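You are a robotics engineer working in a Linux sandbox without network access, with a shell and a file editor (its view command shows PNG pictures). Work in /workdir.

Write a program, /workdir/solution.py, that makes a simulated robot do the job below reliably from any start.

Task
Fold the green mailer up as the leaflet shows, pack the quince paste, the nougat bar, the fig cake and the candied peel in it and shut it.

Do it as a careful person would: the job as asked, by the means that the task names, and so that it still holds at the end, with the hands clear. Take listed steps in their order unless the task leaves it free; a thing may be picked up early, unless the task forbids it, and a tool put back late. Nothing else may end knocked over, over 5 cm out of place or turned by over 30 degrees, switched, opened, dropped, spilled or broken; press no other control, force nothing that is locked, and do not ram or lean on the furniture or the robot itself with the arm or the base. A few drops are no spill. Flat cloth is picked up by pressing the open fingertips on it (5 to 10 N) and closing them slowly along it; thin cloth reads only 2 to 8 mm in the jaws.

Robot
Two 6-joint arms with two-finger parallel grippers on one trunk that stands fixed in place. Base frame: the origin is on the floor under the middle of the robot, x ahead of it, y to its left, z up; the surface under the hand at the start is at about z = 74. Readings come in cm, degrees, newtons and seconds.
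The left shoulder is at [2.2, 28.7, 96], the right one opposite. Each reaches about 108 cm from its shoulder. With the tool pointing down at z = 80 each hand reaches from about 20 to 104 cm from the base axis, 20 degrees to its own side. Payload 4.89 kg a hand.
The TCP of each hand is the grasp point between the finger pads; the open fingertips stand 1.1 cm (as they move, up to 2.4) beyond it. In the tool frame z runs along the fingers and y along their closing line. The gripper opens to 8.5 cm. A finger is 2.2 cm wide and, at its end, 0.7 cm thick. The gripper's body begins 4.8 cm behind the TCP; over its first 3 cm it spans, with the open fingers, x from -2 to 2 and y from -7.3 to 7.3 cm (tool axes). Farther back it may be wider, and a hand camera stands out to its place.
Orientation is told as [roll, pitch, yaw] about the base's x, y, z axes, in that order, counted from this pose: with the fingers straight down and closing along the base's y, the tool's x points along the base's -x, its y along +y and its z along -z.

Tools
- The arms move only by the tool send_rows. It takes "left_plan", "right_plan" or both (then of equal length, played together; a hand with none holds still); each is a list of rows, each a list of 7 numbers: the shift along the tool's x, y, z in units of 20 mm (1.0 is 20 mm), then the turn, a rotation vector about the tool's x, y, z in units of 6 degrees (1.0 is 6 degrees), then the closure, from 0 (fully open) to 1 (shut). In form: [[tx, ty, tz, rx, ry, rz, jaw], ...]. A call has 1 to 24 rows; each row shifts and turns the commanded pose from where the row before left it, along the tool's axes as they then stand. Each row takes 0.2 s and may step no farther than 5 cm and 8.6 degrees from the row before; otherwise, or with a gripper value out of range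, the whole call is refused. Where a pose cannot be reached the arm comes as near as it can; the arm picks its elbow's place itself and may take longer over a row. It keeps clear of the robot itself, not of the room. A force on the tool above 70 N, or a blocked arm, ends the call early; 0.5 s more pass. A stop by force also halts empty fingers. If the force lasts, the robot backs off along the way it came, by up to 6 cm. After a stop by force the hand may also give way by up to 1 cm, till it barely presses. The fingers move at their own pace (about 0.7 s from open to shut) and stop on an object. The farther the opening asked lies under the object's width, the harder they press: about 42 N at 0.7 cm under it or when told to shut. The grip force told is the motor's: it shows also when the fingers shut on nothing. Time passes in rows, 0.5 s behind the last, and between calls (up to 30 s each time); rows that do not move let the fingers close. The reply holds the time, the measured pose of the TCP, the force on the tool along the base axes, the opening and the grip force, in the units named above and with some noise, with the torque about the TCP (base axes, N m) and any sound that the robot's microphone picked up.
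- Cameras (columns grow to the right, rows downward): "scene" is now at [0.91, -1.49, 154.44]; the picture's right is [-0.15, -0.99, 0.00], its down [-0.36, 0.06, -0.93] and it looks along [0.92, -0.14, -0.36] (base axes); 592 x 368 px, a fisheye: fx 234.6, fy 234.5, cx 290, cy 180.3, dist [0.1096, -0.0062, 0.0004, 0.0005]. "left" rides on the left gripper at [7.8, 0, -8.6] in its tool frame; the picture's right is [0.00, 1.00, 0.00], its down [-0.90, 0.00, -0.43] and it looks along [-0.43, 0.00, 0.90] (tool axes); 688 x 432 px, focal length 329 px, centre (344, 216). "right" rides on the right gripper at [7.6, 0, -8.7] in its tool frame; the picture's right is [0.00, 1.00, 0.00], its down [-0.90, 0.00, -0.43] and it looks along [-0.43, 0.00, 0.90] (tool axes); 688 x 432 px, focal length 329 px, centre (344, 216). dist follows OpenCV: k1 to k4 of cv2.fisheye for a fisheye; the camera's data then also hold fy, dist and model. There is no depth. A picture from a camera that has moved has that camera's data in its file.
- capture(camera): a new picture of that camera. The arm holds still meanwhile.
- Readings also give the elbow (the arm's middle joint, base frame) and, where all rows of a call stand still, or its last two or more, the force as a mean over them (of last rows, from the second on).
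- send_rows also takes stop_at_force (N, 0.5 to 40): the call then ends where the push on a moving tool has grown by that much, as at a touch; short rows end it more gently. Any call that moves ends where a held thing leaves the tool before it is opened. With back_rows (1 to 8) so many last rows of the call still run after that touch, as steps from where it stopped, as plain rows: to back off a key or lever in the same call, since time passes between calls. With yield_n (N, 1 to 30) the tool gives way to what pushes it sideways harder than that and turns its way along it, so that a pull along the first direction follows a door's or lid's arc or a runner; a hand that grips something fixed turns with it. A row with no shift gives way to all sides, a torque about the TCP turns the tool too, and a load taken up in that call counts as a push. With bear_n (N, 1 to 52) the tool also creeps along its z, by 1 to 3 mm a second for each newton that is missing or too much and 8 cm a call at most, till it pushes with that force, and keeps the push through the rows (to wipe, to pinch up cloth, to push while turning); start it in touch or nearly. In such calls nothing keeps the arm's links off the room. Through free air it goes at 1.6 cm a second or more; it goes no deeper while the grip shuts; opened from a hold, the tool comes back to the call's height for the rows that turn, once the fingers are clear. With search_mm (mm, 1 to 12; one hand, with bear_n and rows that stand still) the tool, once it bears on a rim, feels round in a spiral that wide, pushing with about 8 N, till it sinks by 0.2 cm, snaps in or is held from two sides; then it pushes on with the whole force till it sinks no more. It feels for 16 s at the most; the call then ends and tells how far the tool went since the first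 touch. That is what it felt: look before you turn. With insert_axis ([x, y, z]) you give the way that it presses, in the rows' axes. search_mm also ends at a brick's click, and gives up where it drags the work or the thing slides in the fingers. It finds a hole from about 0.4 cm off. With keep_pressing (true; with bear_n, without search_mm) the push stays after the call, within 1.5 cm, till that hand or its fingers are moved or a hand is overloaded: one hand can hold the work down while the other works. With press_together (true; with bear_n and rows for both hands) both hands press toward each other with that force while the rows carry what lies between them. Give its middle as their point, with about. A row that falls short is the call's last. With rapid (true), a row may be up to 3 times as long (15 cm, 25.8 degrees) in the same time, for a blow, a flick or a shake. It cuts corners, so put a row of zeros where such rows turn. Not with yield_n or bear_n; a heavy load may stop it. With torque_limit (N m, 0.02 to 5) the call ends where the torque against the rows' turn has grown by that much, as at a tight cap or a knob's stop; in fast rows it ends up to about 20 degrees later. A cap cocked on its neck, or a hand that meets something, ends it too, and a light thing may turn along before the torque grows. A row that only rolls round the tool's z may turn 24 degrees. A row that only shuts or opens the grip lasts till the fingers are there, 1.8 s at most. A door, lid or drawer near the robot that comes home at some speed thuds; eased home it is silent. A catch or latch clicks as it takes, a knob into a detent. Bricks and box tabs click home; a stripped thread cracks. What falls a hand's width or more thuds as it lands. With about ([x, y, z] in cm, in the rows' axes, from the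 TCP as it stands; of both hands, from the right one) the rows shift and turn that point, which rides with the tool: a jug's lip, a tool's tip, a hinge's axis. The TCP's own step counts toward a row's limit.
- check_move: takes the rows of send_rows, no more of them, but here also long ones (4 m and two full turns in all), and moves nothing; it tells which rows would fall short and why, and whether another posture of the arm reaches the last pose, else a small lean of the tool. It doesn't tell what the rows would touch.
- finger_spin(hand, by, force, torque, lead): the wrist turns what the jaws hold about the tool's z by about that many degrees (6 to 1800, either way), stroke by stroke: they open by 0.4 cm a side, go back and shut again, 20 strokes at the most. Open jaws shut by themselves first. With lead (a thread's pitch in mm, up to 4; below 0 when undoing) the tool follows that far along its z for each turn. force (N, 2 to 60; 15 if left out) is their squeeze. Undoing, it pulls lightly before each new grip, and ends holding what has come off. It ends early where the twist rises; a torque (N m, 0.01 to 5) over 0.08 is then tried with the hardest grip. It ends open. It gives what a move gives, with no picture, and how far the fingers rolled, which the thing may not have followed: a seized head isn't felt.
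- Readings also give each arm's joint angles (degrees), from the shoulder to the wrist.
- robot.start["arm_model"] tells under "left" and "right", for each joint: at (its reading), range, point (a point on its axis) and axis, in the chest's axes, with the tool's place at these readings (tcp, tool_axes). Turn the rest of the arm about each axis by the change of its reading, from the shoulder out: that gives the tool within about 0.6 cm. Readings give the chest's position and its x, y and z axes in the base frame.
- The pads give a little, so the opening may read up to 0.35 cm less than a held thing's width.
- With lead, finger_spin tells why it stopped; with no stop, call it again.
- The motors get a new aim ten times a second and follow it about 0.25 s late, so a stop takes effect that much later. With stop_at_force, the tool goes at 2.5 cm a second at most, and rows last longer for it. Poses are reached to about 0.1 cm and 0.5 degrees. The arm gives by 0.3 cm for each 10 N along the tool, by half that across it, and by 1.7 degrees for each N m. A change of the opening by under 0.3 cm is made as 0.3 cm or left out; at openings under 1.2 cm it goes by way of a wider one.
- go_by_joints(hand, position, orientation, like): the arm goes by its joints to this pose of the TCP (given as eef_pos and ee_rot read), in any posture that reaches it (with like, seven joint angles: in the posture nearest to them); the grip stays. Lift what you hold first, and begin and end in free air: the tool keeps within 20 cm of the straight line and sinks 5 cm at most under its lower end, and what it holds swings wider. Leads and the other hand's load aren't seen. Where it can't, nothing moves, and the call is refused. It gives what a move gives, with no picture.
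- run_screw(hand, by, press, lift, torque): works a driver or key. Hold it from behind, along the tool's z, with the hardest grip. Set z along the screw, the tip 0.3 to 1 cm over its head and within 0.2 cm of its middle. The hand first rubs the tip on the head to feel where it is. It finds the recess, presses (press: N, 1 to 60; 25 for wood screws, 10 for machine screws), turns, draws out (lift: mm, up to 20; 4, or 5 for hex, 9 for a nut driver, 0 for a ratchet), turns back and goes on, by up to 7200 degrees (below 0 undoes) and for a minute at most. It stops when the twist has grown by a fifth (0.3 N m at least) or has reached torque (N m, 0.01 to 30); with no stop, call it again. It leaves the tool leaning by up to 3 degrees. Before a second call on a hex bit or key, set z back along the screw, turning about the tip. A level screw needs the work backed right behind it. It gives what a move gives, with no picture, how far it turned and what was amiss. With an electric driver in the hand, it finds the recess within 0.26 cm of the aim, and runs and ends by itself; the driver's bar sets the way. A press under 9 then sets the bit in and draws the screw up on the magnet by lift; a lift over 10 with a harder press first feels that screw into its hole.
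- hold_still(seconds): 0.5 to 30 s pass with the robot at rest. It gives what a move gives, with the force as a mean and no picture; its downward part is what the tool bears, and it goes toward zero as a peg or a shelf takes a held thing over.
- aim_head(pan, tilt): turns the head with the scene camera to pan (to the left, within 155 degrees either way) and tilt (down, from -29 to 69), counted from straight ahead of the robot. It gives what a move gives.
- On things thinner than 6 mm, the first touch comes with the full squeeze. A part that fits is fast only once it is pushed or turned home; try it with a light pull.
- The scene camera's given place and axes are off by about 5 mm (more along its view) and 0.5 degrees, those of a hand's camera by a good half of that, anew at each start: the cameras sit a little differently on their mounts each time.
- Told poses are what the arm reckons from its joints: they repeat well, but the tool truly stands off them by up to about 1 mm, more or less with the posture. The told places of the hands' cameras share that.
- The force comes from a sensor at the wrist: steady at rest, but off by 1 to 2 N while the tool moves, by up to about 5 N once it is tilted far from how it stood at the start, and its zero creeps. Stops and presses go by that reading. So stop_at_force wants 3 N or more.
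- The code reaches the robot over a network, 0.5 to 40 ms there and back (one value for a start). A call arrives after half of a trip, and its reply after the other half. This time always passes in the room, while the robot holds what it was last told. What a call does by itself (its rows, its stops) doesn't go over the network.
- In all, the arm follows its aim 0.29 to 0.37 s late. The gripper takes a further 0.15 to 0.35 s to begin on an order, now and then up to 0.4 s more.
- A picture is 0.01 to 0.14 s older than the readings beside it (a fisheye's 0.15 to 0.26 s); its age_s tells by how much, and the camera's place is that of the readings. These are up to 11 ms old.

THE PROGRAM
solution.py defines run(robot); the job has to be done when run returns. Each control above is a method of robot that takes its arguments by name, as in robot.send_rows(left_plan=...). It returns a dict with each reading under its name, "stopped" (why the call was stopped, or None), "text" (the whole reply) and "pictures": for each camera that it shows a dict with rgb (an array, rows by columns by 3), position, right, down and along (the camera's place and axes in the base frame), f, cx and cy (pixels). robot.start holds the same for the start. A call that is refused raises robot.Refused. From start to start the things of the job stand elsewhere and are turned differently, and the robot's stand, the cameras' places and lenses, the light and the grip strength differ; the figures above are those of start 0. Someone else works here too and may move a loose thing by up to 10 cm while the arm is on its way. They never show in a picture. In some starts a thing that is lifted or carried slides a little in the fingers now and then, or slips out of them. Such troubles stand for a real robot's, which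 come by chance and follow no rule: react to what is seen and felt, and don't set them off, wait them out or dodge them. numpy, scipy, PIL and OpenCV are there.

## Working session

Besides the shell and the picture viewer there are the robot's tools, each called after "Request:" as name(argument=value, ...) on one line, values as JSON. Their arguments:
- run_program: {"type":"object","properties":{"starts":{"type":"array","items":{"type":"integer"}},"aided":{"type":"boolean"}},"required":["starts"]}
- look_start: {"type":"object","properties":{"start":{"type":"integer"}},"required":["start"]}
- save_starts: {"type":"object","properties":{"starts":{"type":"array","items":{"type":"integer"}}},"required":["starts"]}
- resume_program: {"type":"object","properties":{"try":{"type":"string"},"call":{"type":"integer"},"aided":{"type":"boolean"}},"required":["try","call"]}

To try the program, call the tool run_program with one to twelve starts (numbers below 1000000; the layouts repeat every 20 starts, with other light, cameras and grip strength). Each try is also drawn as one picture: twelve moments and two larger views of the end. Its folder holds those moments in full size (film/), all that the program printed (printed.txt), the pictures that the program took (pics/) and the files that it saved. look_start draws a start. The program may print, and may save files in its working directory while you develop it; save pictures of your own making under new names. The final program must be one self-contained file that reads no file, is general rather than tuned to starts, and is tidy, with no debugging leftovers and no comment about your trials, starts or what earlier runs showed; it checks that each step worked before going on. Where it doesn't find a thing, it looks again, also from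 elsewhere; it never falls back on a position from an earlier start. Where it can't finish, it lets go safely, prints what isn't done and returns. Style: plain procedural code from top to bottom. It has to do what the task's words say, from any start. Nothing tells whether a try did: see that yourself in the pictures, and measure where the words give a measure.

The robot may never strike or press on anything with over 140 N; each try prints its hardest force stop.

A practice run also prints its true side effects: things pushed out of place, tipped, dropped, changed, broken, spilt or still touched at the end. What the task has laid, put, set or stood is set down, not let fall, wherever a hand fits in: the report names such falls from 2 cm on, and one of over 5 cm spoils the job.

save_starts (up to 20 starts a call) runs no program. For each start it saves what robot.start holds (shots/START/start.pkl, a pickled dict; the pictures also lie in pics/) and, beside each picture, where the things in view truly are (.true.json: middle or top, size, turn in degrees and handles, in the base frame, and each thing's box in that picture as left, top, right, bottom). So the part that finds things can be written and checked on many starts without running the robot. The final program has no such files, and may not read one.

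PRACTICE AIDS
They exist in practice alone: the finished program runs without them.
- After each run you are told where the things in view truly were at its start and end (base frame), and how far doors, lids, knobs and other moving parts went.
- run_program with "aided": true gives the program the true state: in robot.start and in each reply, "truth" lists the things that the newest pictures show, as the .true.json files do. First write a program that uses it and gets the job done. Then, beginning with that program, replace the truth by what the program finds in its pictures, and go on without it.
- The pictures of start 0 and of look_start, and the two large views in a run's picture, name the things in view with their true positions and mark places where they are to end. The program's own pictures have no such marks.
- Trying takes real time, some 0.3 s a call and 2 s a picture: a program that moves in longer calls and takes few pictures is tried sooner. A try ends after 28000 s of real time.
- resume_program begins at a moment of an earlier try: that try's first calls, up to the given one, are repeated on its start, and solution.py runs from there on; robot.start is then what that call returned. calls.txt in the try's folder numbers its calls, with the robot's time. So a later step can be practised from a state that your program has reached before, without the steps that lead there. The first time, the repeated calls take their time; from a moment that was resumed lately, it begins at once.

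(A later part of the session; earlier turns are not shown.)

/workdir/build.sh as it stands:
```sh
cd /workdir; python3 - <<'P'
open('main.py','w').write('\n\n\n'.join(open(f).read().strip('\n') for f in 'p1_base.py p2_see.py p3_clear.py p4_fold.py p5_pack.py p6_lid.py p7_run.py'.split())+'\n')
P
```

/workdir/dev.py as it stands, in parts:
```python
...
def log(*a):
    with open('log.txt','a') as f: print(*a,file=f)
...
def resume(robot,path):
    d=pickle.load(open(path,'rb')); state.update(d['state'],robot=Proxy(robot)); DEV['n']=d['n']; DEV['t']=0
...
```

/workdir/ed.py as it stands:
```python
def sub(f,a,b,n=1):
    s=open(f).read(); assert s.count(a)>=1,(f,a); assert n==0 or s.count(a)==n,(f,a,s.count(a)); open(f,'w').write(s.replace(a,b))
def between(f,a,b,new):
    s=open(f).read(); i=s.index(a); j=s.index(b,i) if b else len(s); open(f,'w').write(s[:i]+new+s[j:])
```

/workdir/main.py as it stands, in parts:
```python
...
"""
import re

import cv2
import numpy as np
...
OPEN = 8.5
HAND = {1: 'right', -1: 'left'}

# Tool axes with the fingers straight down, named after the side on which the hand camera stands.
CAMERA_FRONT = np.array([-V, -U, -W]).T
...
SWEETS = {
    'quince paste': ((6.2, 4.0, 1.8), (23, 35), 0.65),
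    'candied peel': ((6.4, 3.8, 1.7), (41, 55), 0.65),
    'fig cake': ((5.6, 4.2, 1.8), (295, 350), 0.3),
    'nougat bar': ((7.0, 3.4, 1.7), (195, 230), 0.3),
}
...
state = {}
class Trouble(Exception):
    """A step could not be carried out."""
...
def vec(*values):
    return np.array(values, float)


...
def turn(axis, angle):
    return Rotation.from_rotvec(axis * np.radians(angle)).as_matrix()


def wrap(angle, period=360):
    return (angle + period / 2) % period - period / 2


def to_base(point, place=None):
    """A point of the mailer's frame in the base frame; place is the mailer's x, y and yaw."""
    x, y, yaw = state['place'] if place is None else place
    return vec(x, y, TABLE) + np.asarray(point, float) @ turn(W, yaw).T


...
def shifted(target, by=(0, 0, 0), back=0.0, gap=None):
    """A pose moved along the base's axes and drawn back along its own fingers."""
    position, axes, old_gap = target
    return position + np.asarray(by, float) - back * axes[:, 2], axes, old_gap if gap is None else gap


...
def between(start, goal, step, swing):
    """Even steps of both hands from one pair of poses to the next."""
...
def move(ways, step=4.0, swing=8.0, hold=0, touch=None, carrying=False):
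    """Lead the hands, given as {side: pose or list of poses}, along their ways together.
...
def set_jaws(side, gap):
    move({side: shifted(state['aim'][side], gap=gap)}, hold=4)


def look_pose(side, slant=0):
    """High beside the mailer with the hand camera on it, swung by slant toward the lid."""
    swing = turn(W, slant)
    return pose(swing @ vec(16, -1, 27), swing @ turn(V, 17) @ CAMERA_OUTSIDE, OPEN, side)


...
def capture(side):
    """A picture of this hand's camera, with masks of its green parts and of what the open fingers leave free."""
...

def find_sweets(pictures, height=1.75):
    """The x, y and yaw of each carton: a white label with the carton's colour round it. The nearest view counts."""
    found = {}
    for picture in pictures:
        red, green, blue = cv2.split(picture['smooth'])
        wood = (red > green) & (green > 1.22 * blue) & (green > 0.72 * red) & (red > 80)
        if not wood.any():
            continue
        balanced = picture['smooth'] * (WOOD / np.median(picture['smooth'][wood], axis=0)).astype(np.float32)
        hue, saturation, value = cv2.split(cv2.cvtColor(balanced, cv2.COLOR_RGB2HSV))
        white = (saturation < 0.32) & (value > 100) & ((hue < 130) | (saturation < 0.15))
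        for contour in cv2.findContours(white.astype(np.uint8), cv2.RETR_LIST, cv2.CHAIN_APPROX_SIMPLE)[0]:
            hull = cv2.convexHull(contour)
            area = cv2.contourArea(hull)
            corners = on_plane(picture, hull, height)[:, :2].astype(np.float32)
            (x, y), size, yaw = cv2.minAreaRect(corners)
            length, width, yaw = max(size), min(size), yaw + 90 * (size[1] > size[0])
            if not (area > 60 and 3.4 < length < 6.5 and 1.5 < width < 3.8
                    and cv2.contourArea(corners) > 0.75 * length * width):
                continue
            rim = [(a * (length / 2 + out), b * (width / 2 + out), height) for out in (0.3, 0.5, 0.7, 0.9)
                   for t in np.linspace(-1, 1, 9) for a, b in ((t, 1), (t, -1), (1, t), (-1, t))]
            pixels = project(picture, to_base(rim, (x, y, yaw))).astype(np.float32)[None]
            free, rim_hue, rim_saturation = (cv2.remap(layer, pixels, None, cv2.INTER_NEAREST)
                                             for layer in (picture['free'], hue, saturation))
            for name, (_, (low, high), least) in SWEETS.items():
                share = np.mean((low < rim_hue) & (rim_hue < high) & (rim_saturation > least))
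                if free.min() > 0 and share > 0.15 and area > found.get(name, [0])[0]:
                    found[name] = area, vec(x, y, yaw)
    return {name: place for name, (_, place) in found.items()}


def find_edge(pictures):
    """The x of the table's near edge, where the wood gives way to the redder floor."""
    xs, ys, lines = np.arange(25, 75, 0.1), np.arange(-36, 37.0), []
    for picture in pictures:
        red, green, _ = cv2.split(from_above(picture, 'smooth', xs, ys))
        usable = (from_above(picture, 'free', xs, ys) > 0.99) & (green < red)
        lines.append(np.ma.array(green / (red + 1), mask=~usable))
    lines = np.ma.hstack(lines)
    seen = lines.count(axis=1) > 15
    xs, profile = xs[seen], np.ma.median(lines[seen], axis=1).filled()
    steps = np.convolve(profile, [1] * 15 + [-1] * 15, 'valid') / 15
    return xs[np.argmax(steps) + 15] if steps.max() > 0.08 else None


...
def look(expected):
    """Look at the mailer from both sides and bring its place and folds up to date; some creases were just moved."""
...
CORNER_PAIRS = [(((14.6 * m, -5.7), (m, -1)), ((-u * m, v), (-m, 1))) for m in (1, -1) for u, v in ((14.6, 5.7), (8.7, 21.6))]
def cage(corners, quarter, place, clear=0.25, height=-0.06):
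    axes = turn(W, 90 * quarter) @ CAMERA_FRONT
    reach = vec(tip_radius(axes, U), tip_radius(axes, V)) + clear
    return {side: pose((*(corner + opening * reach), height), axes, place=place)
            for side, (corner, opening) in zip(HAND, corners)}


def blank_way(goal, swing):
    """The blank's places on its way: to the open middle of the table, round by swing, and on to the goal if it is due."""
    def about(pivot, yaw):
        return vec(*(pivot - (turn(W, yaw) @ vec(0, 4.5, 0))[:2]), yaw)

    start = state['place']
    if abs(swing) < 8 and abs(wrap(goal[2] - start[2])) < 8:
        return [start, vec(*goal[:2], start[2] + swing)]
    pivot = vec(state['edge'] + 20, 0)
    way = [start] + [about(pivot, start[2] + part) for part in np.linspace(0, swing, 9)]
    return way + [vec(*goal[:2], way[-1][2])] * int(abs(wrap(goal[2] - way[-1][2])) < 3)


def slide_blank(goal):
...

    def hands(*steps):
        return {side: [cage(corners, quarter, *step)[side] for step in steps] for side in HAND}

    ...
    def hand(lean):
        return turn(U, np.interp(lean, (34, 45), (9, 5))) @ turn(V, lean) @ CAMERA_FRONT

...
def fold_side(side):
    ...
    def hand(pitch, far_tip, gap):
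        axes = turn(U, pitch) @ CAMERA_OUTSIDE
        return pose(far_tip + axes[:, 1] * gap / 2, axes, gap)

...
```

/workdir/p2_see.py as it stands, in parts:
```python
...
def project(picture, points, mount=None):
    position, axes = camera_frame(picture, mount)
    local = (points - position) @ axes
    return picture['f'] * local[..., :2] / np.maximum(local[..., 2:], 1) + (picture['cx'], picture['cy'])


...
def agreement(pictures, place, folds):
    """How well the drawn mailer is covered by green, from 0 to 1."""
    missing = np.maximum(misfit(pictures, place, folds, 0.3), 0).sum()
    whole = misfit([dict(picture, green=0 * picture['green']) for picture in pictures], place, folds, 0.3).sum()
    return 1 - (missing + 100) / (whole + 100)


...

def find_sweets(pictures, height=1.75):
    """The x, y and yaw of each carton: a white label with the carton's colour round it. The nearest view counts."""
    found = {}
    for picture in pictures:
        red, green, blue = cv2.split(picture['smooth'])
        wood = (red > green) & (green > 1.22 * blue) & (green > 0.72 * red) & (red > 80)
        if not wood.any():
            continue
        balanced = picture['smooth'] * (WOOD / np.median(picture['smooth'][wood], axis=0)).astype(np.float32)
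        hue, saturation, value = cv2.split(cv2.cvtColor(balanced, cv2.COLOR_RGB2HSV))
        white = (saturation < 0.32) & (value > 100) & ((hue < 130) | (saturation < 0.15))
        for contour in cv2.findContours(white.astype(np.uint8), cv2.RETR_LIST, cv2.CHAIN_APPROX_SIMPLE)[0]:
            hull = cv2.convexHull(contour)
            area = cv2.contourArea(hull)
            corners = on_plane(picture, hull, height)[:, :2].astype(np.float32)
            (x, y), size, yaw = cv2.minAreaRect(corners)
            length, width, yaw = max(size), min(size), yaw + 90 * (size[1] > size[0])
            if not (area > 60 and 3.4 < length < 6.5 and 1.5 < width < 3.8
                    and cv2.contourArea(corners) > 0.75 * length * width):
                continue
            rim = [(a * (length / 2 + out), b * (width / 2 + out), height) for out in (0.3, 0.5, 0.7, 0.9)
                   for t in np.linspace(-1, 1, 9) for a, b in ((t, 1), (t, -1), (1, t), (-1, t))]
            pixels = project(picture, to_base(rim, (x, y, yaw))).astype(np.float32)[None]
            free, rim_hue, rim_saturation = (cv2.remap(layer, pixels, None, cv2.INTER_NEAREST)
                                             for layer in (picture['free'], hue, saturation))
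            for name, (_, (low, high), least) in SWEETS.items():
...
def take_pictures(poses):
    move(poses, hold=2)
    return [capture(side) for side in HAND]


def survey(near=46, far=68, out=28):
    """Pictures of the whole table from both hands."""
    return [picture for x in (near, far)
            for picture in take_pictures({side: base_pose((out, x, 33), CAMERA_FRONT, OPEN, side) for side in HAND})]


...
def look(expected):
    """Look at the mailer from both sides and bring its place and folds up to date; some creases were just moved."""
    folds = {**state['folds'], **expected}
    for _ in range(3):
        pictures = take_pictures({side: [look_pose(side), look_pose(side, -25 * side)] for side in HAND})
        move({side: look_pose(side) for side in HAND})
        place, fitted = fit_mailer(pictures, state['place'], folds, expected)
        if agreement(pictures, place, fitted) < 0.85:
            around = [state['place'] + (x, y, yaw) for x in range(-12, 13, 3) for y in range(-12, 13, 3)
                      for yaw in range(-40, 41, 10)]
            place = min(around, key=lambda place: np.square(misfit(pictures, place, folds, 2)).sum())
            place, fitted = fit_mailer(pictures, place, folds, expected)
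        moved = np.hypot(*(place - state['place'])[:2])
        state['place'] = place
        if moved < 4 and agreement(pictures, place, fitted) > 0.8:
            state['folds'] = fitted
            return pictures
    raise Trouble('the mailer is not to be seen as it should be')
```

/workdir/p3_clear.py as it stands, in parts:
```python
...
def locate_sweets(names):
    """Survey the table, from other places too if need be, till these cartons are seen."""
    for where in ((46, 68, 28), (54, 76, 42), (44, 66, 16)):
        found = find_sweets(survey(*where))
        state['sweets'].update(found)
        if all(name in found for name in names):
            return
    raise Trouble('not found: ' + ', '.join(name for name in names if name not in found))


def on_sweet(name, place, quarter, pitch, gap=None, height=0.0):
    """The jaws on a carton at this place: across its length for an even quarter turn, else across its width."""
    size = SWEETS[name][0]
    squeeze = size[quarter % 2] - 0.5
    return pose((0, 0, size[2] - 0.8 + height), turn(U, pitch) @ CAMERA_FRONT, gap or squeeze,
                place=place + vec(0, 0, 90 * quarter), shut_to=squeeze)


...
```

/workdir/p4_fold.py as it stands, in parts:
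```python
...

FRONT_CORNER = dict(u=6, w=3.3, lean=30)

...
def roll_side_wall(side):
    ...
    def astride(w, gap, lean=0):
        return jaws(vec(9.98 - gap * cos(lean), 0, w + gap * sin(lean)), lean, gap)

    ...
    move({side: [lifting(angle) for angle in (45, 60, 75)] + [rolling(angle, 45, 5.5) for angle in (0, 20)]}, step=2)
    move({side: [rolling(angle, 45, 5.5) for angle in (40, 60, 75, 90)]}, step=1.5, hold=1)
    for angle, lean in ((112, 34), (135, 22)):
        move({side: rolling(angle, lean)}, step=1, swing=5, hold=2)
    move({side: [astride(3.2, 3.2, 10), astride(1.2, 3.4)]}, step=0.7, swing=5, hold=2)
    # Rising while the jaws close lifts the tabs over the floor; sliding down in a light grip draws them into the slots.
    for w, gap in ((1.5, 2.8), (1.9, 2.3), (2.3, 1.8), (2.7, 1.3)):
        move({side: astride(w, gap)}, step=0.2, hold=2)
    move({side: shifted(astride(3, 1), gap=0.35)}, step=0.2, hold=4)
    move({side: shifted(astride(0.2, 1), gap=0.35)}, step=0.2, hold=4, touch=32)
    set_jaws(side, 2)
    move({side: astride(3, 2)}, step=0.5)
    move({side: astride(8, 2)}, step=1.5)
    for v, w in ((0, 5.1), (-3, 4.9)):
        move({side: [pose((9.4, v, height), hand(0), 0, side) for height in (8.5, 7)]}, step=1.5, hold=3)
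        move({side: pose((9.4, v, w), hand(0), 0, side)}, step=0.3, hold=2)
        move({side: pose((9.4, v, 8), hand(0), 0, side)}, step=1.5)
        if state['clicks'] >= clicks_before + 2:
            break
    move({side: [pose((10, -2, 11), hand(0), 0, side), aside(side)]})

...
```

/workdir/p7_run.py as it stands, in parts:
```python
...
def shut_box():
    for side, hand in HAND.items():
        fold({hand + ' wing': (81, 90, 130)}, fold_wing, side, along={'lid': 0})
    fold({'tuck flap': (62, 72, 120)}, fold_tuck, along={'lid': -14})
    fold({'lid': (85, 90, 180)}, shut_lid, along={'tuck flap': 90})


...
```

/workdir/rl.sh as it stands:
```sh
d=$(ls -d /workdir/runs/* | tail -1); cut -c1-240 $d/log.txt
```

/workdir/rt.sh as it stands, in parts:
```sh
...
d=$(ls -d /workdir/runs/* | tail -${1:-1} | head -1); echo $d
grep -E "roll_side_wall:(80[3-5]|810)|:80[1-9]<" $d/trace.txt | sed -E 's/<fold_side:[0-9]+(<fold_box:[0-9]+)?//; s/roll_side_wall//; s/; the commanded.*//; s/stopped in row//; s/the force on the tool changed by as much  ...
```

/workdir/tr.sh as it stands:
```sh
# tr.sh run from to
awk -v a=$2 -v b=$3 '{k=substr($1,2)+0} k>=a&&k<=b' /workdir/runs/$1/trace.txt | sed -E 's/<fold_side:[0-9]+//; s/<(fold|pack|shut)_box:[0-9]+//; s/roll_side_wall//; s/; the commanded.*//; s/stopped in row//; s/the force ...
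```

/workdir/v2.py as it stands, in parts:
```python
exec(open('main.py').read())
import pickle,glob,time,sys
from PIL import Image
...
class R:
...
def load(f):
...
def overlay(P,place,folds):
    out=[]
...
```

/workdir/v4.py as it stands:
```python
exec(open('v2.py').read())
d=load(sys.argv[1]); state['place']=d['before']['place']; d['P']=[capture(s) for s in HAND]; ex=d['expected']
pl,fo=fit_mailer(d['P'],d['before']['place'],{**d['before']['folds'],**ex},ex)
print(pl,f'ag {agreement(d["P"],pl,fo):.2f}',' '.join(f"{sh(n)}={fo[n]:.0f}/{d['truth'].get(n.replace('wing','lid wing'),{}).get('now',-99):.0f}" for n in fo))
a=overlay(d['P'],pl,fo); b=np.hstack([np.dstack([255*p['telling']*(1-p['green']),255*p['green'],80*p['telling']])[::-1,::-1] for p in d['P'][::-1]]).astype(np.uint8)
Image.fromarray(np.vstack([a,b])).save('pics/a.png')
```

```bash
cd /workdir && python3 - <<'E'
from ed import *
between('p3_clear.py',"def blank_way(goal, swing):","    def hands(*steps):",'''def blank_way(goal, swing, pivot):
    """The blank's places on its way: with its middle to the pivot, round by swing, and to the goal once it faces right."""
    def about(yaw):
        return vec(*(pivot - (turn(W, yaw) @ vec(0, 4.5, 0))[:2]), yaw)

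    start = state['place']
    if abs(swing) < 8 and abs(wrap(goal[2] - start[2])) < 8:
        return [start, vec(*goal[:2], start[2] + swing)]
    way = [start] + [about(start[2] + part) for part in np.linspace(0, swing, 9)]
    return way + [vec(*goal[:2], way[-1][2])] * int(abs(wrap(goal[2] - way[-1][2])) < 3)


def plan_stroke(goal):
    """The way and the pair of corners that turn the blank farthest, with the hands abreast, in reach and on the table."""
    left_over, plans = wrap(goal[2] - state['place'][2]), []
    for limit, inward in product((75, 55, 35, 15), (20, 17, 14, 11)):
        way = blank_way(goal, np.clip(left_over, -limit, limit), vec(state['edge'] + inward, 0))
        quarter = round(wrap(-90 - (way[0][2] + way[-1][2]) / 2) / 90)
        for corners in CORNER_PAIRS + [pair[::-1] for pair in CORNER_PAIRS]:
            tips = np.array([[hand[0][:2] for hand in cage(corners, quarter, place).values()] for place in way])
            span = tips[:, 1] - tips[:, 0]
            skew = np.degrees(np.abs(np.arctan2(span[:, 0], span[:, 1]))).max()
            beyond = max(0, state['edge'] + 0.3 - tips[..., 0].min(), np.linalg.norm(tips - SHOULDERS, axis=2).max() - 92)
            strain = max(0, skew - 50) + 10 * beyond
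            plans.append((10 * strain + 0.2 * skew + abs(wrap(goal[2] - way[-1][2])), corners, quarter, way))
    return min(plans, key=lambda plan: plan[0])


def slide_blank(goal):
    _, corners, quarter, way = plan_stroke(goal)

''')
sub('p1_base.py',"import re\n","import re\nfrom itertools import product\n")
sub('p1_base.py',"HAND = {1: 'right', -1: 'left'}\n","HAND = {1: 'right', -1: 'left'}\nSHOULDERS = np.array([(2.2, -28.7), (2.2, 28.7)])\n")
E
sh build.sh
cat > t2.py <<'E'
exec(open('main.py').read())
import time,sys
from multiprocessing import Pool
def one(a):
    edge,yaw,dx,dy=a
    state['edge']=edge; goal=vec(edge+7.5,0,-90)
    state['place']=vec(*(vec(edge+dx,dy)-(turn(W,yaw)@vec(0,4.5,0))[:2]),yaw); out=[]
    for k in range(6):
        c,corners,q,way=plan_stroke(goal)
        tips=np.array([[h[0][:2] for h in cage(corners,q,p).values()] for p in way]); span=tips[:,1]-tips[:,0]
        out.append((np.degrees(np.abs(np.arctan2(span[:,0],span[:,1]))).max(),tips[...,0].min()-edge,np.linalg.norm(tips-SHOULDERS,axis=2).max()))
        state['place']=way[-1]
        if np.abs(way[-1][:2]-goal[:2]).max()<.1 and abs(wrap(way[-1][2]+90))<3: break
    o=np.array(out); return a,len(out),o[:,0].max(),o[:,1].min(),o[:,2].max()
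A=[(e,y,dx,dy) for e in(37,48,53,58) for y in range(-180,180,15) for dx,dy in((22,-15),(26,15))]
t=time.time(); R=Pool(4).map(one,A); print(time.time()-t)
for a,n,sk,mn,re_ in R:
    if n>3 or sk>54 or mn<0 or re_>93: print(a,n,f'{sk:.0f} {mn:.1f} {re_:.1f}')
E
nproc; python3 t2.py; python3 - <<'E'
import json
for s in range(20):
    T={t['name']:t for h in('left','right','scene') for t in json.load(open(f'/workdir/shots/{s}/pics/000_{h}.true.json'))['things']}
    m=T['green mailer']; print(s,m['centre'][:2],m['yaw'],end='; ')
E
```

```text
2
20.238766193389893
(37, 90, 22, -15) 4 50 0.5 72.9
(37, 90, 26, 15) 4 50 0.5 77.6
(48, 0, 26, 15) 2 57 0.5 86.4
(48, 90, 22, -15) 4 50 0.5 83.6
(48, 90, 26, 15) 4 50 0.5 88.0
(53, -180, 22, -15) 2 57 0.4 91.3
(53, -15, 26, 15) 1 50 0.5 93.3
(53, 0, 26, 15) 2 57 0.5 91.3
(53, 90, 22, -15) 4 50 0.5 88.5
(53, 90, 26, 15) 4 42 0.5 88.5
(58, -180, 22, -15) 2 57 0.4 91.2
(58, -180, 26, 15) 2 57 0.4 95.4
(58, -165, 22, -15) 1 50 0.4 94.2
(58, -165, 26, 15) 1 50 0.4 93.8
(58, -30, 26, 15) 1 36 0.5 93.2
(58, -15, 26, 15) 1 50 0.5 98.1
(58, 0, 22, -15) 2 57 0.5 91.5
(58, 0, 26, 15) 2 57 0.5 92.0
(58, 15, 22, -15) 3 57 0.5 91.2
(58, 15, 26, 15) 3 57 0.5 91.2
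(58, 45, 22, -15) 4 47 0.5 92.2
(58, 45, 26, 15) 4 47 0.5 92.2
(58, 60, 22, -15) 4 52 0.5 90.3
(58, 60, 26, 15) 4 52 0.5 90.3
(58, 75, 22, -15) 3 57 0.5 91.2
(58, 75, 26, 15) 3 57 0.5 92.0
(58, 90, 22, -15) 4 57 0.5 91.2
(58, 90, 26, 15) 4 57 0.5 93.4
(58, 105, 22, -15) 3 57 0.5 91.2
(58, 105, 26, 15) 3 57 0.5 91.2
(58, 120, 22, -15) 4 52 0.5 90.3
(58, 120, 26, 15) 4 52 0.5 90.3
(58, 135, 22, -15) 4 47 0.5 92.2
(58, 135, 26, 15) 4 47 0.5 92.2
(58, 165, 22, -15) 3 57 0.5 91.2
(58, 165, 26, 15) 3 57 0.5 91.2
0 [77.8, -14.6] -36.0; 1 [67.0, -7.7] -78.0; 2 [66.0, -10.1] -91.0; 3 [70.7, -9.6] -99.0; 4 [54.4, -8.0] -87.0; 5 [57.8, -10.8] -82.0; 6 [57.0, 0.5] -111.0; 7 [76.9, 11.0] -165.0; 8 [62.8, 10.3] -115.0; 9 [71.4, 10.8] -35.0; 10 [65.8, 8.8] -96.0; 11 [74.6, -6.2] 96.0; 12 [76.7, 18.1] -147.0; 13 [68.5, 16.2] -58.0; 14 [64.2, -10.2] -93.0; 15 [71.8, 0.0] -57.0; 16 [79.8, -8.4] 167.0; 17 [65.8, 1.5] -97.0; 18 [61.4, -8.2] -180.0; 19 [67.2, 22.2] 142.0; 
```

```bash
cd /workdir && for l in 0 7 9 11 12 16 18 19; do python3 d2.py "setup($l); VERB=False; make_room(); VERB=True; F.report(); watch(['slide_blank']); place_blank()" | grep slide | sed "s/^/$l: /"; done
cat > v6.py <<'E'
exec(open('v2.py').read())
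import json,re
def loadpic(f,mount=None):
    j=json.load(open(f[:-4]+'.json')); side=1 if 'right' in f.split('/')[-1] else -1
    p={k:(np.array(v) if isinstance(v,list) else v) for k,v in j.items()}; p['rgb']=np.array(Image.open(f).convert('RGB'))
    state['robot']=rb=R(); rb.p={HAND[side]:p}; state['mount']=mount or {1:np.zeros(6),-1:np.zeros(6)}
    return capture(side)
E
python3 - <<'E'
exec(open('/workdir/v6.py').read())
src=open('main.py').read(); a=src.index('def find_sweets'); b=src.index('def find_edge')
exec(src[a:b].replace("            if not (area > 60","            if area>40 and 2.5<length<8: print('   ',round(x),round(y),area,f'{length:.1f} {width:.1f} fill {cv2.contourArea(corners)/length/width:.2f}')\n            if not (area > 60").replace("                if free.min() > 0 and","                if share>.05: print('      ',name,f'{share:.2f}',free.min())\n                if free.min() > 0 and"))
for f in ('018','021','024','028','031','035'):
    print(f); print(list(find_sweets([loadpic(f'runs/057_start208/pics/{f}_left.png')])))
E
```

```text
0: 83 slide_blank[] gap=21.2(finger-finger) lim=46.3(l2) sing=80.5(r) tab=8.2(lbody)
7: 52 slide_blank[] gap=24.7(w2-w2) lim=24.3(r2) sing=80.4(r) tab=8.2(lbody)
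9: 66 slide_blank[] gap=21.2(finger-finger) lim=41.3(r2) sing=80.2(l) tab=8.2(rbody)
11: 78 slide_blank[] gap=25.0(finger-block) lim=42.0(r2) sing=80.7(r) tab=8.2(rbody)
11: 100 slide_blank[] gap=24.1(finger-block) lim=28.8(l2) sing=80.7(r) tab=8.2(rbody)
11: 120 slide_blank[] gap=21.3(finger-finger) lim=37.8(l2) sing=80.6(r) tab=8.2(rbody)
12: 83 slide_blank[] gap=20.4(w2-w2) lim=44.2(l2) sing=80.5(l) tab=8.2(rbody)
16: 56 slide_blank[] gap=25.0(w2-w2) lim=49.9(l2) sing=80.6(r) tab=8.2(lbody)
16: 76 slide_blank[] gap=25.4(cam-w2) lim=28.4(l2) sing=80.8(l) tab=8.2(lbody)
16: 94 slide_blank[] gap=21.3(finger-finger) lim=42.8(l2) sing=80.7(r) tab=8.2(lbody)
18: 66 slide_blank[] gap=25.3(finger-block) lim=32.8(r2) sing=80.7(r) tab=8.2(lbody)
18: 83 slide_blank[] gap=21.3(finger-finger) lim=25.4(l2) sing=80.7(r) tab=8.2(lbody)
19: 78 slide_blank[] gap=25.8(finger-cam) lim=44.4(l2) sing=80.7(l) tab=8.2(rbody)
19: 98 slide_blank[] gap=24.9(finger-block) lim=25.4(l2) sing=80.8(r) tab=8.2(lbody)
19: 116 slide_blank[] gap=21.3(finger-finger) lim=41.3(l2) sing=80.7(r) tab=8.2(lbody)
018
    88 21 480.0 7.8 3.3 fill 0.86
    82 41 300.5 4.9 2.5 fill 0.95
       quince paste 0.56 1.0
    78 -15 325.5 5.1 2.4 fill 0.96
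       candied peel 0.48 0.0
    50 -8 52.0 2.9 0.4 fill 0.69
['quince paste']
021
    120 14 148.5 5.3 2.3 fill 0.69
    117 10 55.5 4.1 0.8 fill 0.85
    100 0 302.5 6.5 2.1 fill 0.78
    90 21 43.0 2.5 0.6 fill 0.85
    89 50 93.5 4.5 1.0 fill 0.57
    90 7 142.5 4.0 1.2 fill 0.82
    89 21 762.0 7.3 3.0 fill 0.92
    82 41 572.0 5.1 2.6 fill 0.97
       quince paste 0.75 0.0
    78 -15 611.0 5.2 2.4 fill 0.98
       candied peel 0.66 0.0
[]
024
    97 -6 151.0 5.3 2.1 fill 0.64
    90 23 287.0 4.2 3.0 fill 0.90
       quince paste 0.22 0.0
       nougat bar 0.17 0.0
    82 41 389.0 5.0 2.6 fill 0.97
       quince paste 0.54 1.0
    52 4 91.5 2.9 0.5 fill 0.83
['quince paste']
028
    126 73 84.5 3.9 1.6 fill 0.71
    113 21 188.0 6.2 2.1 fill 0.59
    98 64 379.5 7.2 1.7 fill 0.87
    89 22 646.5 5.9 2.4 fill 0.97
       nougat bar 0.36 0.0
    89 21 921.0 7.9 3.8 fill 0.66
    82 41 735.0 5.1 2.6 fill 0.98
       quince paste 0.73 1.0
['quince paste']
031
    87 77 51.5 3.7 1.0 fill 0.65
    59 -26 578.5 5.0 2.8 fill 0.98
       fig cake 0.51 1.0
    50 -8 54.0 2.9 0.5 fill 0.73
['fig cake']
035
    118 5 162.5 3.8 3.4 fill 0.71
    116 14 128.0 6.4 1.4 fill 0.74
    114 1 48.5 3.4 0.8 fill 0.89
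    109 77 50.0 3.4 1.0 fill 0.68
    96 -12 49.0 3.4 0.8 fill 0.65
    90 21 504.5 7.7 3.2 fill 0.58
    88 22 497.0 5.9 2.4 fill 0.97
       nougat bar 0.41 1.0
    82 41 542.5 5.1 2.6 fill 0.97
       quince paste 0.62 0.0
    78 -15 588.5 5.2 2.5 fill 0.98
       candied peel 0.64 1.0
    56 -10 177.5 4.7 0.6 fill 0.67
['nougat bar', 'candied peel']
```

```bash
cd /workdir && cat > t3.py <<'E'
exec(open('/workdir/v6.py').read())
tot=miss=0; errs=[]
for d in sorted(sum([glob.glob(f'runs/{r}_start*') for r in sys.argv[1:]],[])):
    s=int(d.split('start')[1]); T={t['name']:t for h in('left','right','scene') for t in json.load(open(f'shots/{s%20}/pics/000_{h}.true.json'))['things']}
    mount=pickle.load(open(sorted(glob.glob(d+'/s*_look.pkl')+glob.glob(d+'/s*_set_aside.pkl')+glob.glob(d+'/s*_calibrate.pkl'))[-1],'rb'))['state']['mount']
    for f in sorted(glob.glob(d+'/pics/*t.png'))[2:14]:
        p=loadpic(f,mount); F=find_sweets([p])
        for n in SWEETS:
            c=vec(*T[n]['centre'][:2],T[n]['yaw']); px=project(p,to_base([(a*4.3,b*2.9,1.75) for a in(-1,0,1) for b in(-1,0,1)],c)).astype(int)
            vis=(px>=0).all() and (px<(688,432)).all() and p['free'][px[:,1],px[:,0]].min()>0
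            if n in F:
                e=np.hypot(*(F[n]-c)[:2]); errs.append(e)
                if e>.6: print('wrong',f,n,F[n],c)
            if vis:
                tot+=1
                if n not in F: miss+=1; print('miss',f,n,px[4])
print(tot,miss,np.percentile(errs,[50,95,100]))
E
python3 t3.py 050 057 | tail -25
python3 - <<'E'
from ed import *
between('p2_see.py',"        white = (saturation < 0.32)","            hull = cv2.convexHull(contour)","""        pale = (saturation < 0.32) & ((hue < 130) | (saturation < 0.15))
        for contour in [contour for least in (100, 135, 170) for contour in outlines(pale & (value > least))]:
""")
sub('p2_see.py',"def find_sweets(pictures",'''def outlines(mask):
    return cv2.findContours(mask.astype(np.uint8), cv2.RETR_LIST, cv2.CHAIN_APPROX_SIMPLE)[0]


def find_sweets(pictures''')
between('p3_clear.py',"    for where in ((46, 68, 28), (54, 76, 42)","def on_sweet",'''    missing = set(names)
    for where in ((46, 68, 28), (54, 76, 42), (44, 66, 16), (58, 82, 28), (50, 72, 52)):
        found = find_sweets(survey(*where))
        state['sweets'].update(found)
        missing -= set(found)
        if not missing:
            return
    raise Trouble('not found: ' + ', '.join(sorted(missing)))


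''')
E
sh build.sh; python3 t3.py 050 057 | tail -25
```

```text
miss runs/057_start208/pics/010_left.png nougat bar [332 306]
wrong runs/057_start208/pics/014_left.png candied peel [ 77.72 -14.1   59.56] [ 78.1 -14.7  59. ]
miss runs/057_start208/pics/014_left.png fig cake [317 356]
miss runs/057_start208/pics/018_left.png nougat bar [310 372]
miss runs/057_start208/pics/021_left.png nougat bar [303 270]
miss runs/057_start209/pics/012_right.png nougat bar [307 353]
miss runs/057_start209/pics/013_left.png fig cake [284 353]
miss runs/057_start210/pics/003_left.png nougat bar [346 345]
wrong runs/057_start210/pics/014_left.png candied peel [ 61.18 -31.13 103.79] [ 61.3 -30.5 104. ]
wrong runs/057_start210/pics/014_left.png fig cake [ 56.1  -20.73  90.3 ] [ 56.4 -20.1 -91. ]
miss runs/057_start210/pics/018_left.png nougat bar [347 344]
miss runs/057_start212/pics/003_left.png nougat bar [422 304]
miss runs/057_start212/pics/013_right.png nougat bar [363 335]
miss runs/057_start212/pics/018_left.png nougat bar [422 306]
miss runs/057_start214/pics/003_left.png nougat bar [336 321]
miss runs/057_start214/pics/013_right.png nougat bar [294 368]
wrong runs/057_start214/pics/014_left.png fig cake [ 56.49 -40.94 122.6 ] [ 56.8 -40.3 -58. ]
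miss runs/057_start214/pics/018_left.png nougat bar [336 321]
miss runs/057_start215/pics/013_right.png nougat bar [358 366]
miss runs/057_start216/pics/003_left.png nougat bar [315 301]
wrong runs/057_start216/pics/012_right.png quince paste [ 71.17  32.66 125.39] [ 71.3  32.  125. ]
miss runs/057_start216/pics/012_right.png nougat bar [359 358]
wrong runs/057_start216/pics/013_left.png fig cake [ 62.33 -37.54  54.85] [  62.3  -36.9 -118. ]
miss runs/057_start216/pics/017_left.png nougat bar [315 301]
320 41 [ 0.18  0.53 59.38]
miss runs/050_start100/pics/012_right.png nougat bar [399 318]
wrong runs/050_start100/pics/013_left.png fig cake [ 65.47 -36.53 159.19] [ 65.6 -35.8 165. ]
wrong runs/050_start104/pics/012_right.png quince paste [ 36.26 -15.74   0.1 ] [  74.    30.1 -173. ]
wrong runs/050_start107/pics/012_right.png nougat bar [ 74.72  40.55 154.82] [ 74.3  40.1 -25. ]
wrong runs/050_start113/pics/013_left.png fig cake [ 72.14 -30.94  23.35] [  72.   -30.1 -157. ]
wrong runs/050_start118/pics/012_right.png quince paste [48.91 23.57 37.  ] [49.  22.9 37. ]
wrong runs/057_start202/pics/012_right.png quince paste [71.72 22.43 13.82] [71.8 21.7 14. ]
miss runs/057_start203/pics/012_right.png nougat bar [388 371]
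wrong runs/057_start203/pics/013_left.png fig cake [ 58.69 -35.52 179.82] [ 59.  -34.9  -1. ]
wrong runs/057_start206/pics/013_left.png fig cake [ 49.36 -27.72 112.62] [ 49.9 -27.2 -69. ]
wrong runs/057_start208/pics/014_left.png candied peel [ 77.72 -14.1   59.56] [ 78.1 -14.7  59. ]
wrong runs/057_start209/pics/013_left.png fig cake [ 60.07 -18.52  11.42] [  60.2  -17.9 -171. ]
wrong runs/057_start210/pics/014_left.png candied peel [ 61.18 -31.13 103.79] [ 61.3 -30.5 104. ]
wrong runs/057_start210/pics/014_left.png fig cake [ 56.1  -20.73  90.3 ] [ 56.4 -20.1 -91. ]
wrong runs/057_start214/pics/014_left.png fig cake [ 56.49 -40.94 122.6 ] [ 56.8 -40.3 -58. ]
miss runs/057_start215/pics/013_right.png nougat bar [358 366]
wrong runs/057_start216/pics/012_right.png quince paste [ 71.17  32.66 125.39] [ 71.3  32.  125. ]
wrong runs/057_start216/pics/013_left.png fig cake [ 62.33 -37.54  54.85] [  62.3  -36.9 -118. ]
320 3 [ 0.19  0.56 59.38]
```

```bash
cd /workdir && python3 - <<'E'
from ed import *
sub('p2_see.py',"if not (area > 60 and 3.4 < length","if not (area > 60 and x > state['edge'] and 3.4 < length")
sub('t3.py',"    for f in sorted(glob.glob(d+","    state['edge']=37\n    for f in sorted(glob.glob(d+")
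E
for s in 203 209 212 215; do grep -B2 -A4 TROUBLE runs/057_start$s/log.txt | sed -E 's/; the commanded.*//' | cut -c1-200; echo; done
```

```text
#268 sweets n:62 38 46(-0.1 -0.0 -0)
  !! #273 pack:891<pack_box:1064 stopped in row 14 (left hand): the held thing left the tool
TROUBLE pack stopped in row 14 (left hand): the held thing left the tool
#273 pack nougat bar
#281 [570] look place 62.6 0.1 -89.9 err 0.10 -0.02 0.1 ag 0.95 clicks 4
#281 sweets q:65 4 90(-0.2 -0.2 0)
#287 sweets c:72 -39 151(0.0 0.1 1) f:59 -35 179(-0.0 0.0 0) q:65 4 90(-0.1 -0.2 0) n:60 22 90(-0.2 0.0 0)

#304 sweets c:77 -38 124(0.1 0.2 1)
  !! #309 pack:891<pack_box:1064 stopped in row 5 (right hand): the held thing left the tool
TROUBLE pack stopped in row 5 (right hand): the held thing left the tool
#309 pack candied peel
#317 [642] look place 62.8 0.2 -88.5 err 0.04 0.05 0.5 ag 0.95 clicks 4
#317 sweets q:65 4 91(-0.1 -0.1 0) n:61 4 92(-0.1 -0.1 1) f:61 -4 92(0.0 0.2 0)
#323 sweets c:75 -37 120(0.2 0.0 -0) n:61 4 92(-0.0 -0.2 1) f:61 -4 93(0.1 -0.4 1) q:65 4 90(0.1 -0.2 -1)

#278 sweets n:74 41 13(-0.0 -0.2 -0)
  !! #283 pack:891<pack_box:1064 stopped in row 17 (left hand): the held thing left the tool
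TROUBLE pack stopped in row 17 (left hand): the held thing left the tool
#283 pack nougat bar
#291 [608] look place 62.7 0.0 -90.1 err 0.11 -0.05 -0.1 ag 0.96 clicks 4
#291 sweets q:65 4 89(-0.2 -0.2 -1) c:62 -38 138(-0.2 0.5 -0)
#297 sweets f:74 -38 115(0.2 -0.0 -0) c:62 -38 138(0.1 -0.0 -0) n:61 25 90(0.2 0.0 1) q:65 4 90(0.1 -0.2 -0)

#337 [699] look place 62.4 0.0 -88.1 err -0.13 0.22 -0.1 ag 0.93 clicks 4 lid=1/0 TF=-3/0 LW=91/91
  !! #339 grip_front:723<fold_tuck:934<shut_box:1078 stopped in row 2 (left hand): the force on the tool changed by as much as was asked
TROUBLE fold_tuck the fingers met something over the front wall
#347 [712] look place 62.3 0.1 -88.2 err -0.16 0.15 -0.2 ag 0.93 clicks 4 lid=-3/0 TF=2/0
#366 [752] look place 62.2 0.2 -87.6 err -0.06 0.31 1.4 ag 0.93 clicks 4 lid=-9/-13 TF=63/71 LOW=93/90
#392 [808] look place 62.1 0.1 -87.5 err -0.10 0.14 0.5 ag 0.92 clicks 4 lid=89/91 TF=90/88
```

```bash
cd /workdir && sh tr.sh 057_start215 338 340; sh tr.sh 057_start215 348 351;  sh tr.sh 057_start215 367 370; for s in 201 205 206 209 210 212; do grep -h "grip_front:723<\(fold_tuck\|shut_lid\)" runs/057_start$s/trace.txt | cut -d'|' -f2; done; for s in 201 205 206 209 210 212 215 203 214; do echo $s $(grep -h 'heard: click' runs/057_start$s/log.txt | sed -E 's/.*wall:([0-9]+).*/\1/') $(grep -c slide_blank runs/057_start$s/log.txt) $(grep -ho ' [RL]W=[6-9][0-9]/[0-9]*\| TF=[5-8][0-9]/[0-9]*\| lid=[89][0-9]/[0-9]*' runs/057_start$s/log.txt); done
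```

```text
#338 [702] grip_front:722<fold_tuck:934 |l -8.4 -5.7 7.2 F -1 3 0 g4.00/0 |r 16.0 -0.8 27.0 F 0 -0 -1 g8.53/0
#339 [703] grip_front:723<fold_tuck:934 |l -8.0 -5.7 6.6 F -1 2 -0 g4.00/0 |r 16.0 -0.8 27.0 F 0 0 -1 g8.53/0  2 (left hand): TOUCH
#340 [705] back_off:997 |l -8.1 -5.7 6.8 F -1 2 -0 g5.51/0 |r 16.0 -0.8 27.0 F 0 -0 -1 g8.53/0
#348 [715] grip_front:722<fold_tuck:934 |l -8.3 -5.8 7.3 F -1 2 -1 g4.03/0 |r 16.0 -1.0 27.0 F 0 -1 -1 g8.53/0
#349 [717] grip_front:723<fold_tuck:934 |l -6.1 -5.7 3.4 F -1 3 0 g4.03/0 |r 16.0 -1.0 27.0 F 0 -0 -1 g8.53/0
#350 [720] set_jaws:188<grip_front:725<fold_tuck:934 |l -6.0 -5.8 3.3 F -1 1 3 g0.29/39 |r 16.0 -1.0 27.0 F 0 -0 -1 g8.53/0
#351 [722] fold_tuck:935 |l -6.0 -5.8 3.3 F -1 2 0 g0.29/40 |r 3.3 5.7 20.4 F 0 -0 -0 g8.53/0
#367 [755] grip_front:722<shut_lid:971 |l -8.3 -5.8 7.3 F -1 3 0 g4.03/0 |r 16.2 -1.0 27.0 F 0 0 -1 g8.53/0
#368 [758] grip_front:723<shut_lid:971 |l -6.1 -5.8 3.5 F -1 3 0 g4.03/0 |r 16.2 -1.0 27.0 F -0 -0 -1 g8.53/0
#369 [760] set_jaws:188<grip_front:725<shut_lid:971 |l -6.1 -5.8 3.4 F -1 2 3 g0.31/40 |r 16.2 -1.0 27.0 F 0 -0 -1 g8.53/0
#370 [762] shut_lid:972 |l -6.0 -5.8 3.4 F -2 2 4 g0.29/40 |r 1.0 5.7 15.8 F 0 -0 0 g8.53/0
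l -6.1 -5.6 3.4 F 1 -0 -0 g4.03/0 
l -6.1 -5.6 3.4 F 1 0 0 g3.97/0 
l -6.2 -5.7 3.4 F -0 -1 -0 g4.03/0 
l -6.2 -5.7 3.4 F 1 -2 2 g4.00/0 
l -6.1 -5.7 3.5 F -0 0 -0 g4.09/0 
l -6.1 -5.7 3.5 F -0 -0 -0 g4.03/0 
l -6.1 -5.7 3.4 F -0 0 1 g4.00/0 
l -6.1 -5.7 3.4 F 0 0 -0 g4.03/0 
l -6.1 -5.8 3.4 F -1 -0 1 g4.03/0 
l -6.0 -5.8 3.4 F -1 -0 1 g3.99/0 
l -6.1 -5.7 3.3 F -0 1 0 g4.00/0 
l -6.1 -5.7 3.4 F 1 1 0 g4.00/0 
201 806 806 1 RW=95/93 RW=91/93 LW=90/92 TF=67/70 lid=88/91
205 806 806 1 RW=87/92 RW=84/92 LW=91/91 TF=66/71 lid=88/91
206 809 806 2 RW=90/93 LW=93/92 TF=69/72 lid=89/91
209 806 806 1 RW=85/93 LW=90/91 TF=68/72 lid=89/91
210 806 806 1 RW=87/92 RW=83/92 LW=94/92 TF=73/72 lid=90/91
212 806 806 1 RW=87/92 LW=92/92 TF=69/71 lid=89/91
215 812 804 1 RW=87/92 LW=91/91 TF=63/71 lid=89/91
203 806 806 1 RW=79/91 RW=75/91 RW=77/91
214 806 806 1 RW=81/91 RW=77/91 RW=77/91
```

```bash
cd /workdir && python3 - <<'E'
from ed import *
between('p4_fold.py',"    move({side: shifted(astride(3, 1), gap=0.35)}","    move({side: astride(8, 2)}","""    full_grip = state['reply'][HAND[-side] + '_finger_force']
    for grip in (14, 9, 18):
        gap = 0.97 - 0.72 * min(1, grip / full_grip)
        move({side: shifted(astride(3, 1), gap=gap)}, step=0.3, hold=4)
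        move({side: shifted(astride(0.2, 1), gap=gap)}, step=0.2, hold=4, touch=36)
        set_jaws(side, 2)
        move({side: astride(3, 2)}, step=0.5)
        if state['clicks'] > clicks_before:
            break
""")
sub('p4_fold.py',"FRONT_CORNER = dict(u=6, w=3.3, lean=30)","FRONT_CORNER = dict(u=5.7, w=3.6, lean=30)")
sub('p2_see.py',"""    for _ in range(3):
        pictures = take_pictures({side: [look_pose(side), look_pose(side, -25 * side)] for side in HAND})
""","""    slant = {1: -75 if any('wing' in name for name in expected) else -25, -1: 25}
    for _ in range(3):
        pictures = take_pictures({side: [look_pose(side), look_pose(side, slant[side])] for side in HAND})
""")
sub('p2_see.py',"agreement(pictures, place, fitted) > 0.8:","agreement(pictures, place, fitted) > 0.75:")
sub('p7_run.py',"(81, 90, 130)}, fold_wing","(74, 90, 130)}, fold_wing")
sub('p7_run.py',"(62, 72, 120)}, fold_tuck","(54, 72, 120)}, fold_tuck")
E
sh build.sh
cat > solution.py <<'E'
exec(compile(open('/workdir/dev.py').read(),'dev.py','exec'))
def run(robot):
    resume(robot,'/workdir/runs/057_start203/s0336_fold_wing.pkl')
    try: shut_box()
    except Exception: log(traceback.format_exc()[-600:])
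E
ls runs/057_start203/*wing* runs/057_start202/*side*; sed -n 13,30p d3.txt
```

```text
runs/057_start202/s0030_set_aside.pkl
runs/057_start202/s0041_set_aside.pkl
runs/057_start202/s0178_fold_side.pkl
runs/057_start202/s0217_fold_side.pkl
runs/057_start202/s0250_fold_side.pkl
runs/057_start203/s0336_fold_wing.pkl
runs/057_start203/s0352_fold_wing.pkl
runs/057_start203/s0366_fold_wing.pkl
    first[0]=fr.function=='take_pictures'
    for x,v in w.items(): F.note(x,*v)
    for x in('Bl','Br'): F.w.pop(x,None)
    return r
def look(e):
    state['folds'].update(e); state['folds']['lid']-=8*(e.get('lid',1)<=0); state['folds'].update({k.replace('outer wall',x):90 for k in e if 'outer' in k for x in('wall top','inner wall')}); rep(str(list(e))); take_pictures({k:[look_pose(k),look_pose(k,-25*k),look_pose(k)] for k in HAND})
_fs=fold_side
def fold_side(s): _fs(s); state['clicks']+=2
fold_box(); [pack(n) for n in ROWS]; shut_box(); rep('end')
```

Request:
resume_program(try="057_start203", call=336, aided=true)

```text
start 203: the program ran to its end; ended at 858 s after 75 calls; force stops 0; side effects: none; picture: runs/058_start203/film.png
truly, at the start (base frame, cm): green mailer middle [70.7, -9.6, 74.1], turned -99.0 degrees; quince paste middle [75.2, 21.0, 74.9], turned 39.0 degrees; green mailer inside top [71.1, -9.7, 74.3], turned -99.0 degrees; nougat bar middle [63.7, 29.5, 74.8], turned -138.0 degrees; fig cake middle [59.0, -34.9, 74.9], turned -1.0 degrees; candied peel middle [71.8, -39.5, 74.8], turned 150.0 degrees; green mailer right inner wall middle [67.9, -28.6, 74.1], turned to 0.0 degrees (shut 90.0, open 0.0); green mailer left front ear middle [64.1, 3.5, 74.1], turned to -0.0 degrees (shut 90.0, open 0.0); green mailer left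 inner wall middle [73.5, 9.3, 74.1], turned to 0.0 degrees (shut 90.0, open 0.0); green mailer left wall top middle [73.1, 6.2, 74.1], turned to 0.0 degrees (shut 90.0, open 0.0); green mailer right wall top middle [68.3, -25.4, 74.1], turned to 0.0 degrees (shut 90.0, open 0.0); green mailer left outer wall middle [72.6, 3.0, 74.1], turned to -0.0 degrees (shut 90.0, open 0.0); green mailer right outer wall middle [68.8, -22.2, 74.1], turned to -0.0 degrees (shut 90.0, open 0.0); green mailer right front ear middle [60.6, -20.2, 74.1], turned to -0.0 degrees (shut 90.0, open 0.0); green mailer right back ear middle [77.2, -22.7, 74.1], turned to 0.0 degrees (shut 90.0, open 0.0); green mailer left back ear middle [80.8, 1.0, 74.1], turned to 0.0 degrees (shut 90.0, open 0.0)
truly, at the end (base frame, cm): green mailer left wall top middle [61.8, 9.8, 80.0], turned to 87.7 degrees (shut 90.0, open 0.0); green mailer right wall top middle [62.5, -9.3, 80.0], turned to 89.8 degrees (shut 90.0, open 0.0); green mailer left lid wing middle [61.8, 8.8, 77.6], turned to 92.5 degrees (shut 90.0, open 0.0); green mailer right lid wing middle [62.5, -8.4, 77.6], turned to 92.2 degrees (shut 90.0, open 0.0); green mailer left outer wall middle [61.7, 10.1, 77.1], turned to 89.5 degrees (shut 90.0, open 0.0); green mailer right outer wall middle [62.5, -9.6, 77.1], turned to 89.5 degrees (shut 90.0, open 0.0); green mailer left inner wall middle [61.8, 9.4, 77.1], turned to 91.6 degrees (shut 90.0, open 0.0); green mailer right inner wall middle [62.5, -8.9, 77.1], turned to 89.5 degrees (shut 90.0, open 0.0); green mailer lid middle [62.1, 0.2, 79.7], turned to 91.1 degrees (shut 90.0, open 0.0); green mailer front wall middle [56.4, 0.0, 77.0], turned to 89.1 degrees (shut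 90.0, open 0.0); green mailer back wall middle [67.7, 0.5, 77.1], turned to 91.3 degrees (shut 90.0, open 0.0)
truly, parts that move: green mailer right inner wall turns from 90 (shut) to 0 (open) degrees: 0 at the start, 0 to 110.7 on the way, 89.5 at the end; green mailer left front ear turns from 90 (shut) to 0 (open) degrees: -0 at the start, -18.2 to 148.6 on the way, 89.5 at the end; green mailer left inner wall turns from 90 (shut) to 0 (open) degrees: 0 at the start, 0 to 110.9 on the way, 91.6 at the end; green mailer left wall top turns from 90 (shut) to 0 (open) degrees: 0 at the start, -0.7 to 95.1 on the way, 87.7 at the end; green mailer right wall top turns from 90 (shut) to 0 (open) degrees: 0 at the start, 0 to 99.2 on the way, 89.8 at the end; green mailer left outer wall turns from 90 (shut) to 0 (open) degrees: -0 at the start, -0 to 90.4 on the way, 89.5 at the end; green mailer right outer wall turns from 90 (shut) to 0 (open) degrees: -0 at the start, -0 to 90.4 on the way, 89.5 at the end; green mailer right front ear turns from 90 (shut) to 0 (open) degrees: -0 at the start, -18.2 to 146.8 on the way, 89.5 at the end
```

```bash
cd /workdir && sh rl.sh; python3 v4.py $(ls runs/058*/s*_look.pkl | head -1)
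```

```text
#352 [719] look place 62.5 -0.0 -89.5 err -0.12 -0.10 0.5 ag 0.92 clicks 4 FW=93/90 BW=92/90 lid=1/0 TF=-16/0 RFE=90/90 LFE=90/90 RBE=94/94 LBE=89/90 ROW=91/90 LOW=90/90 RWT=90/90 LWT=90/88 RIW=90/89 LIW=90/91 RW=94/92 LW=-6/0
#366 [757] look place 62.3 -0.0 -88.5 err -0.18 -0.13 1.5 ag 0.92 clicks 4 lid=-0/0 TF=-20/0 LW=94/92
#385 [798] look place 62.4 0.3 -87.5 err 0.05 0.07 0.5 ag 0.92 clicks 4 lid=-17/-14 TF=70/71 LOW=93/90
#411 [858] look place 62.0 0.2 -87.4 err -0.10 0.02 0.6 ag 0.90 clicks 4 lid=88/91 TF=90/88
[ 62.48  -0.   -89.5 ] ag 0.92 F=1/-99 FW=93/90 BW=92/90 lid=1/0 TF=-16/0 RFE=90/-99 LFE=90/90 RBE=94/-99 LBE=89/90 ROW=91/90 LOW=90/90 RWT=90/90 LWT=90/88 RIW=90/89 LIW=90/91 RW=94/92 LW=-6/0
```

```bash
cd /workdir && cat > solution.py <<'E'
exec(compile(open('/workdir/dev.py').read(),'dev.py','exec'))
def run(robot):
    resume(robot,'/workdir/runs/057_start202/s0178_fold_side.pkl')
    try:
        for s in (-1,1): fold_side(s); look({HAND[s]+' outer wall':90})
    except Exception: log(traceback.format_exc()[-600:])
E
grep -n "full_grip = " main.py
```

```text
818:    full_grip = state['reply'][HAND[-side] + '_finger_force']
```

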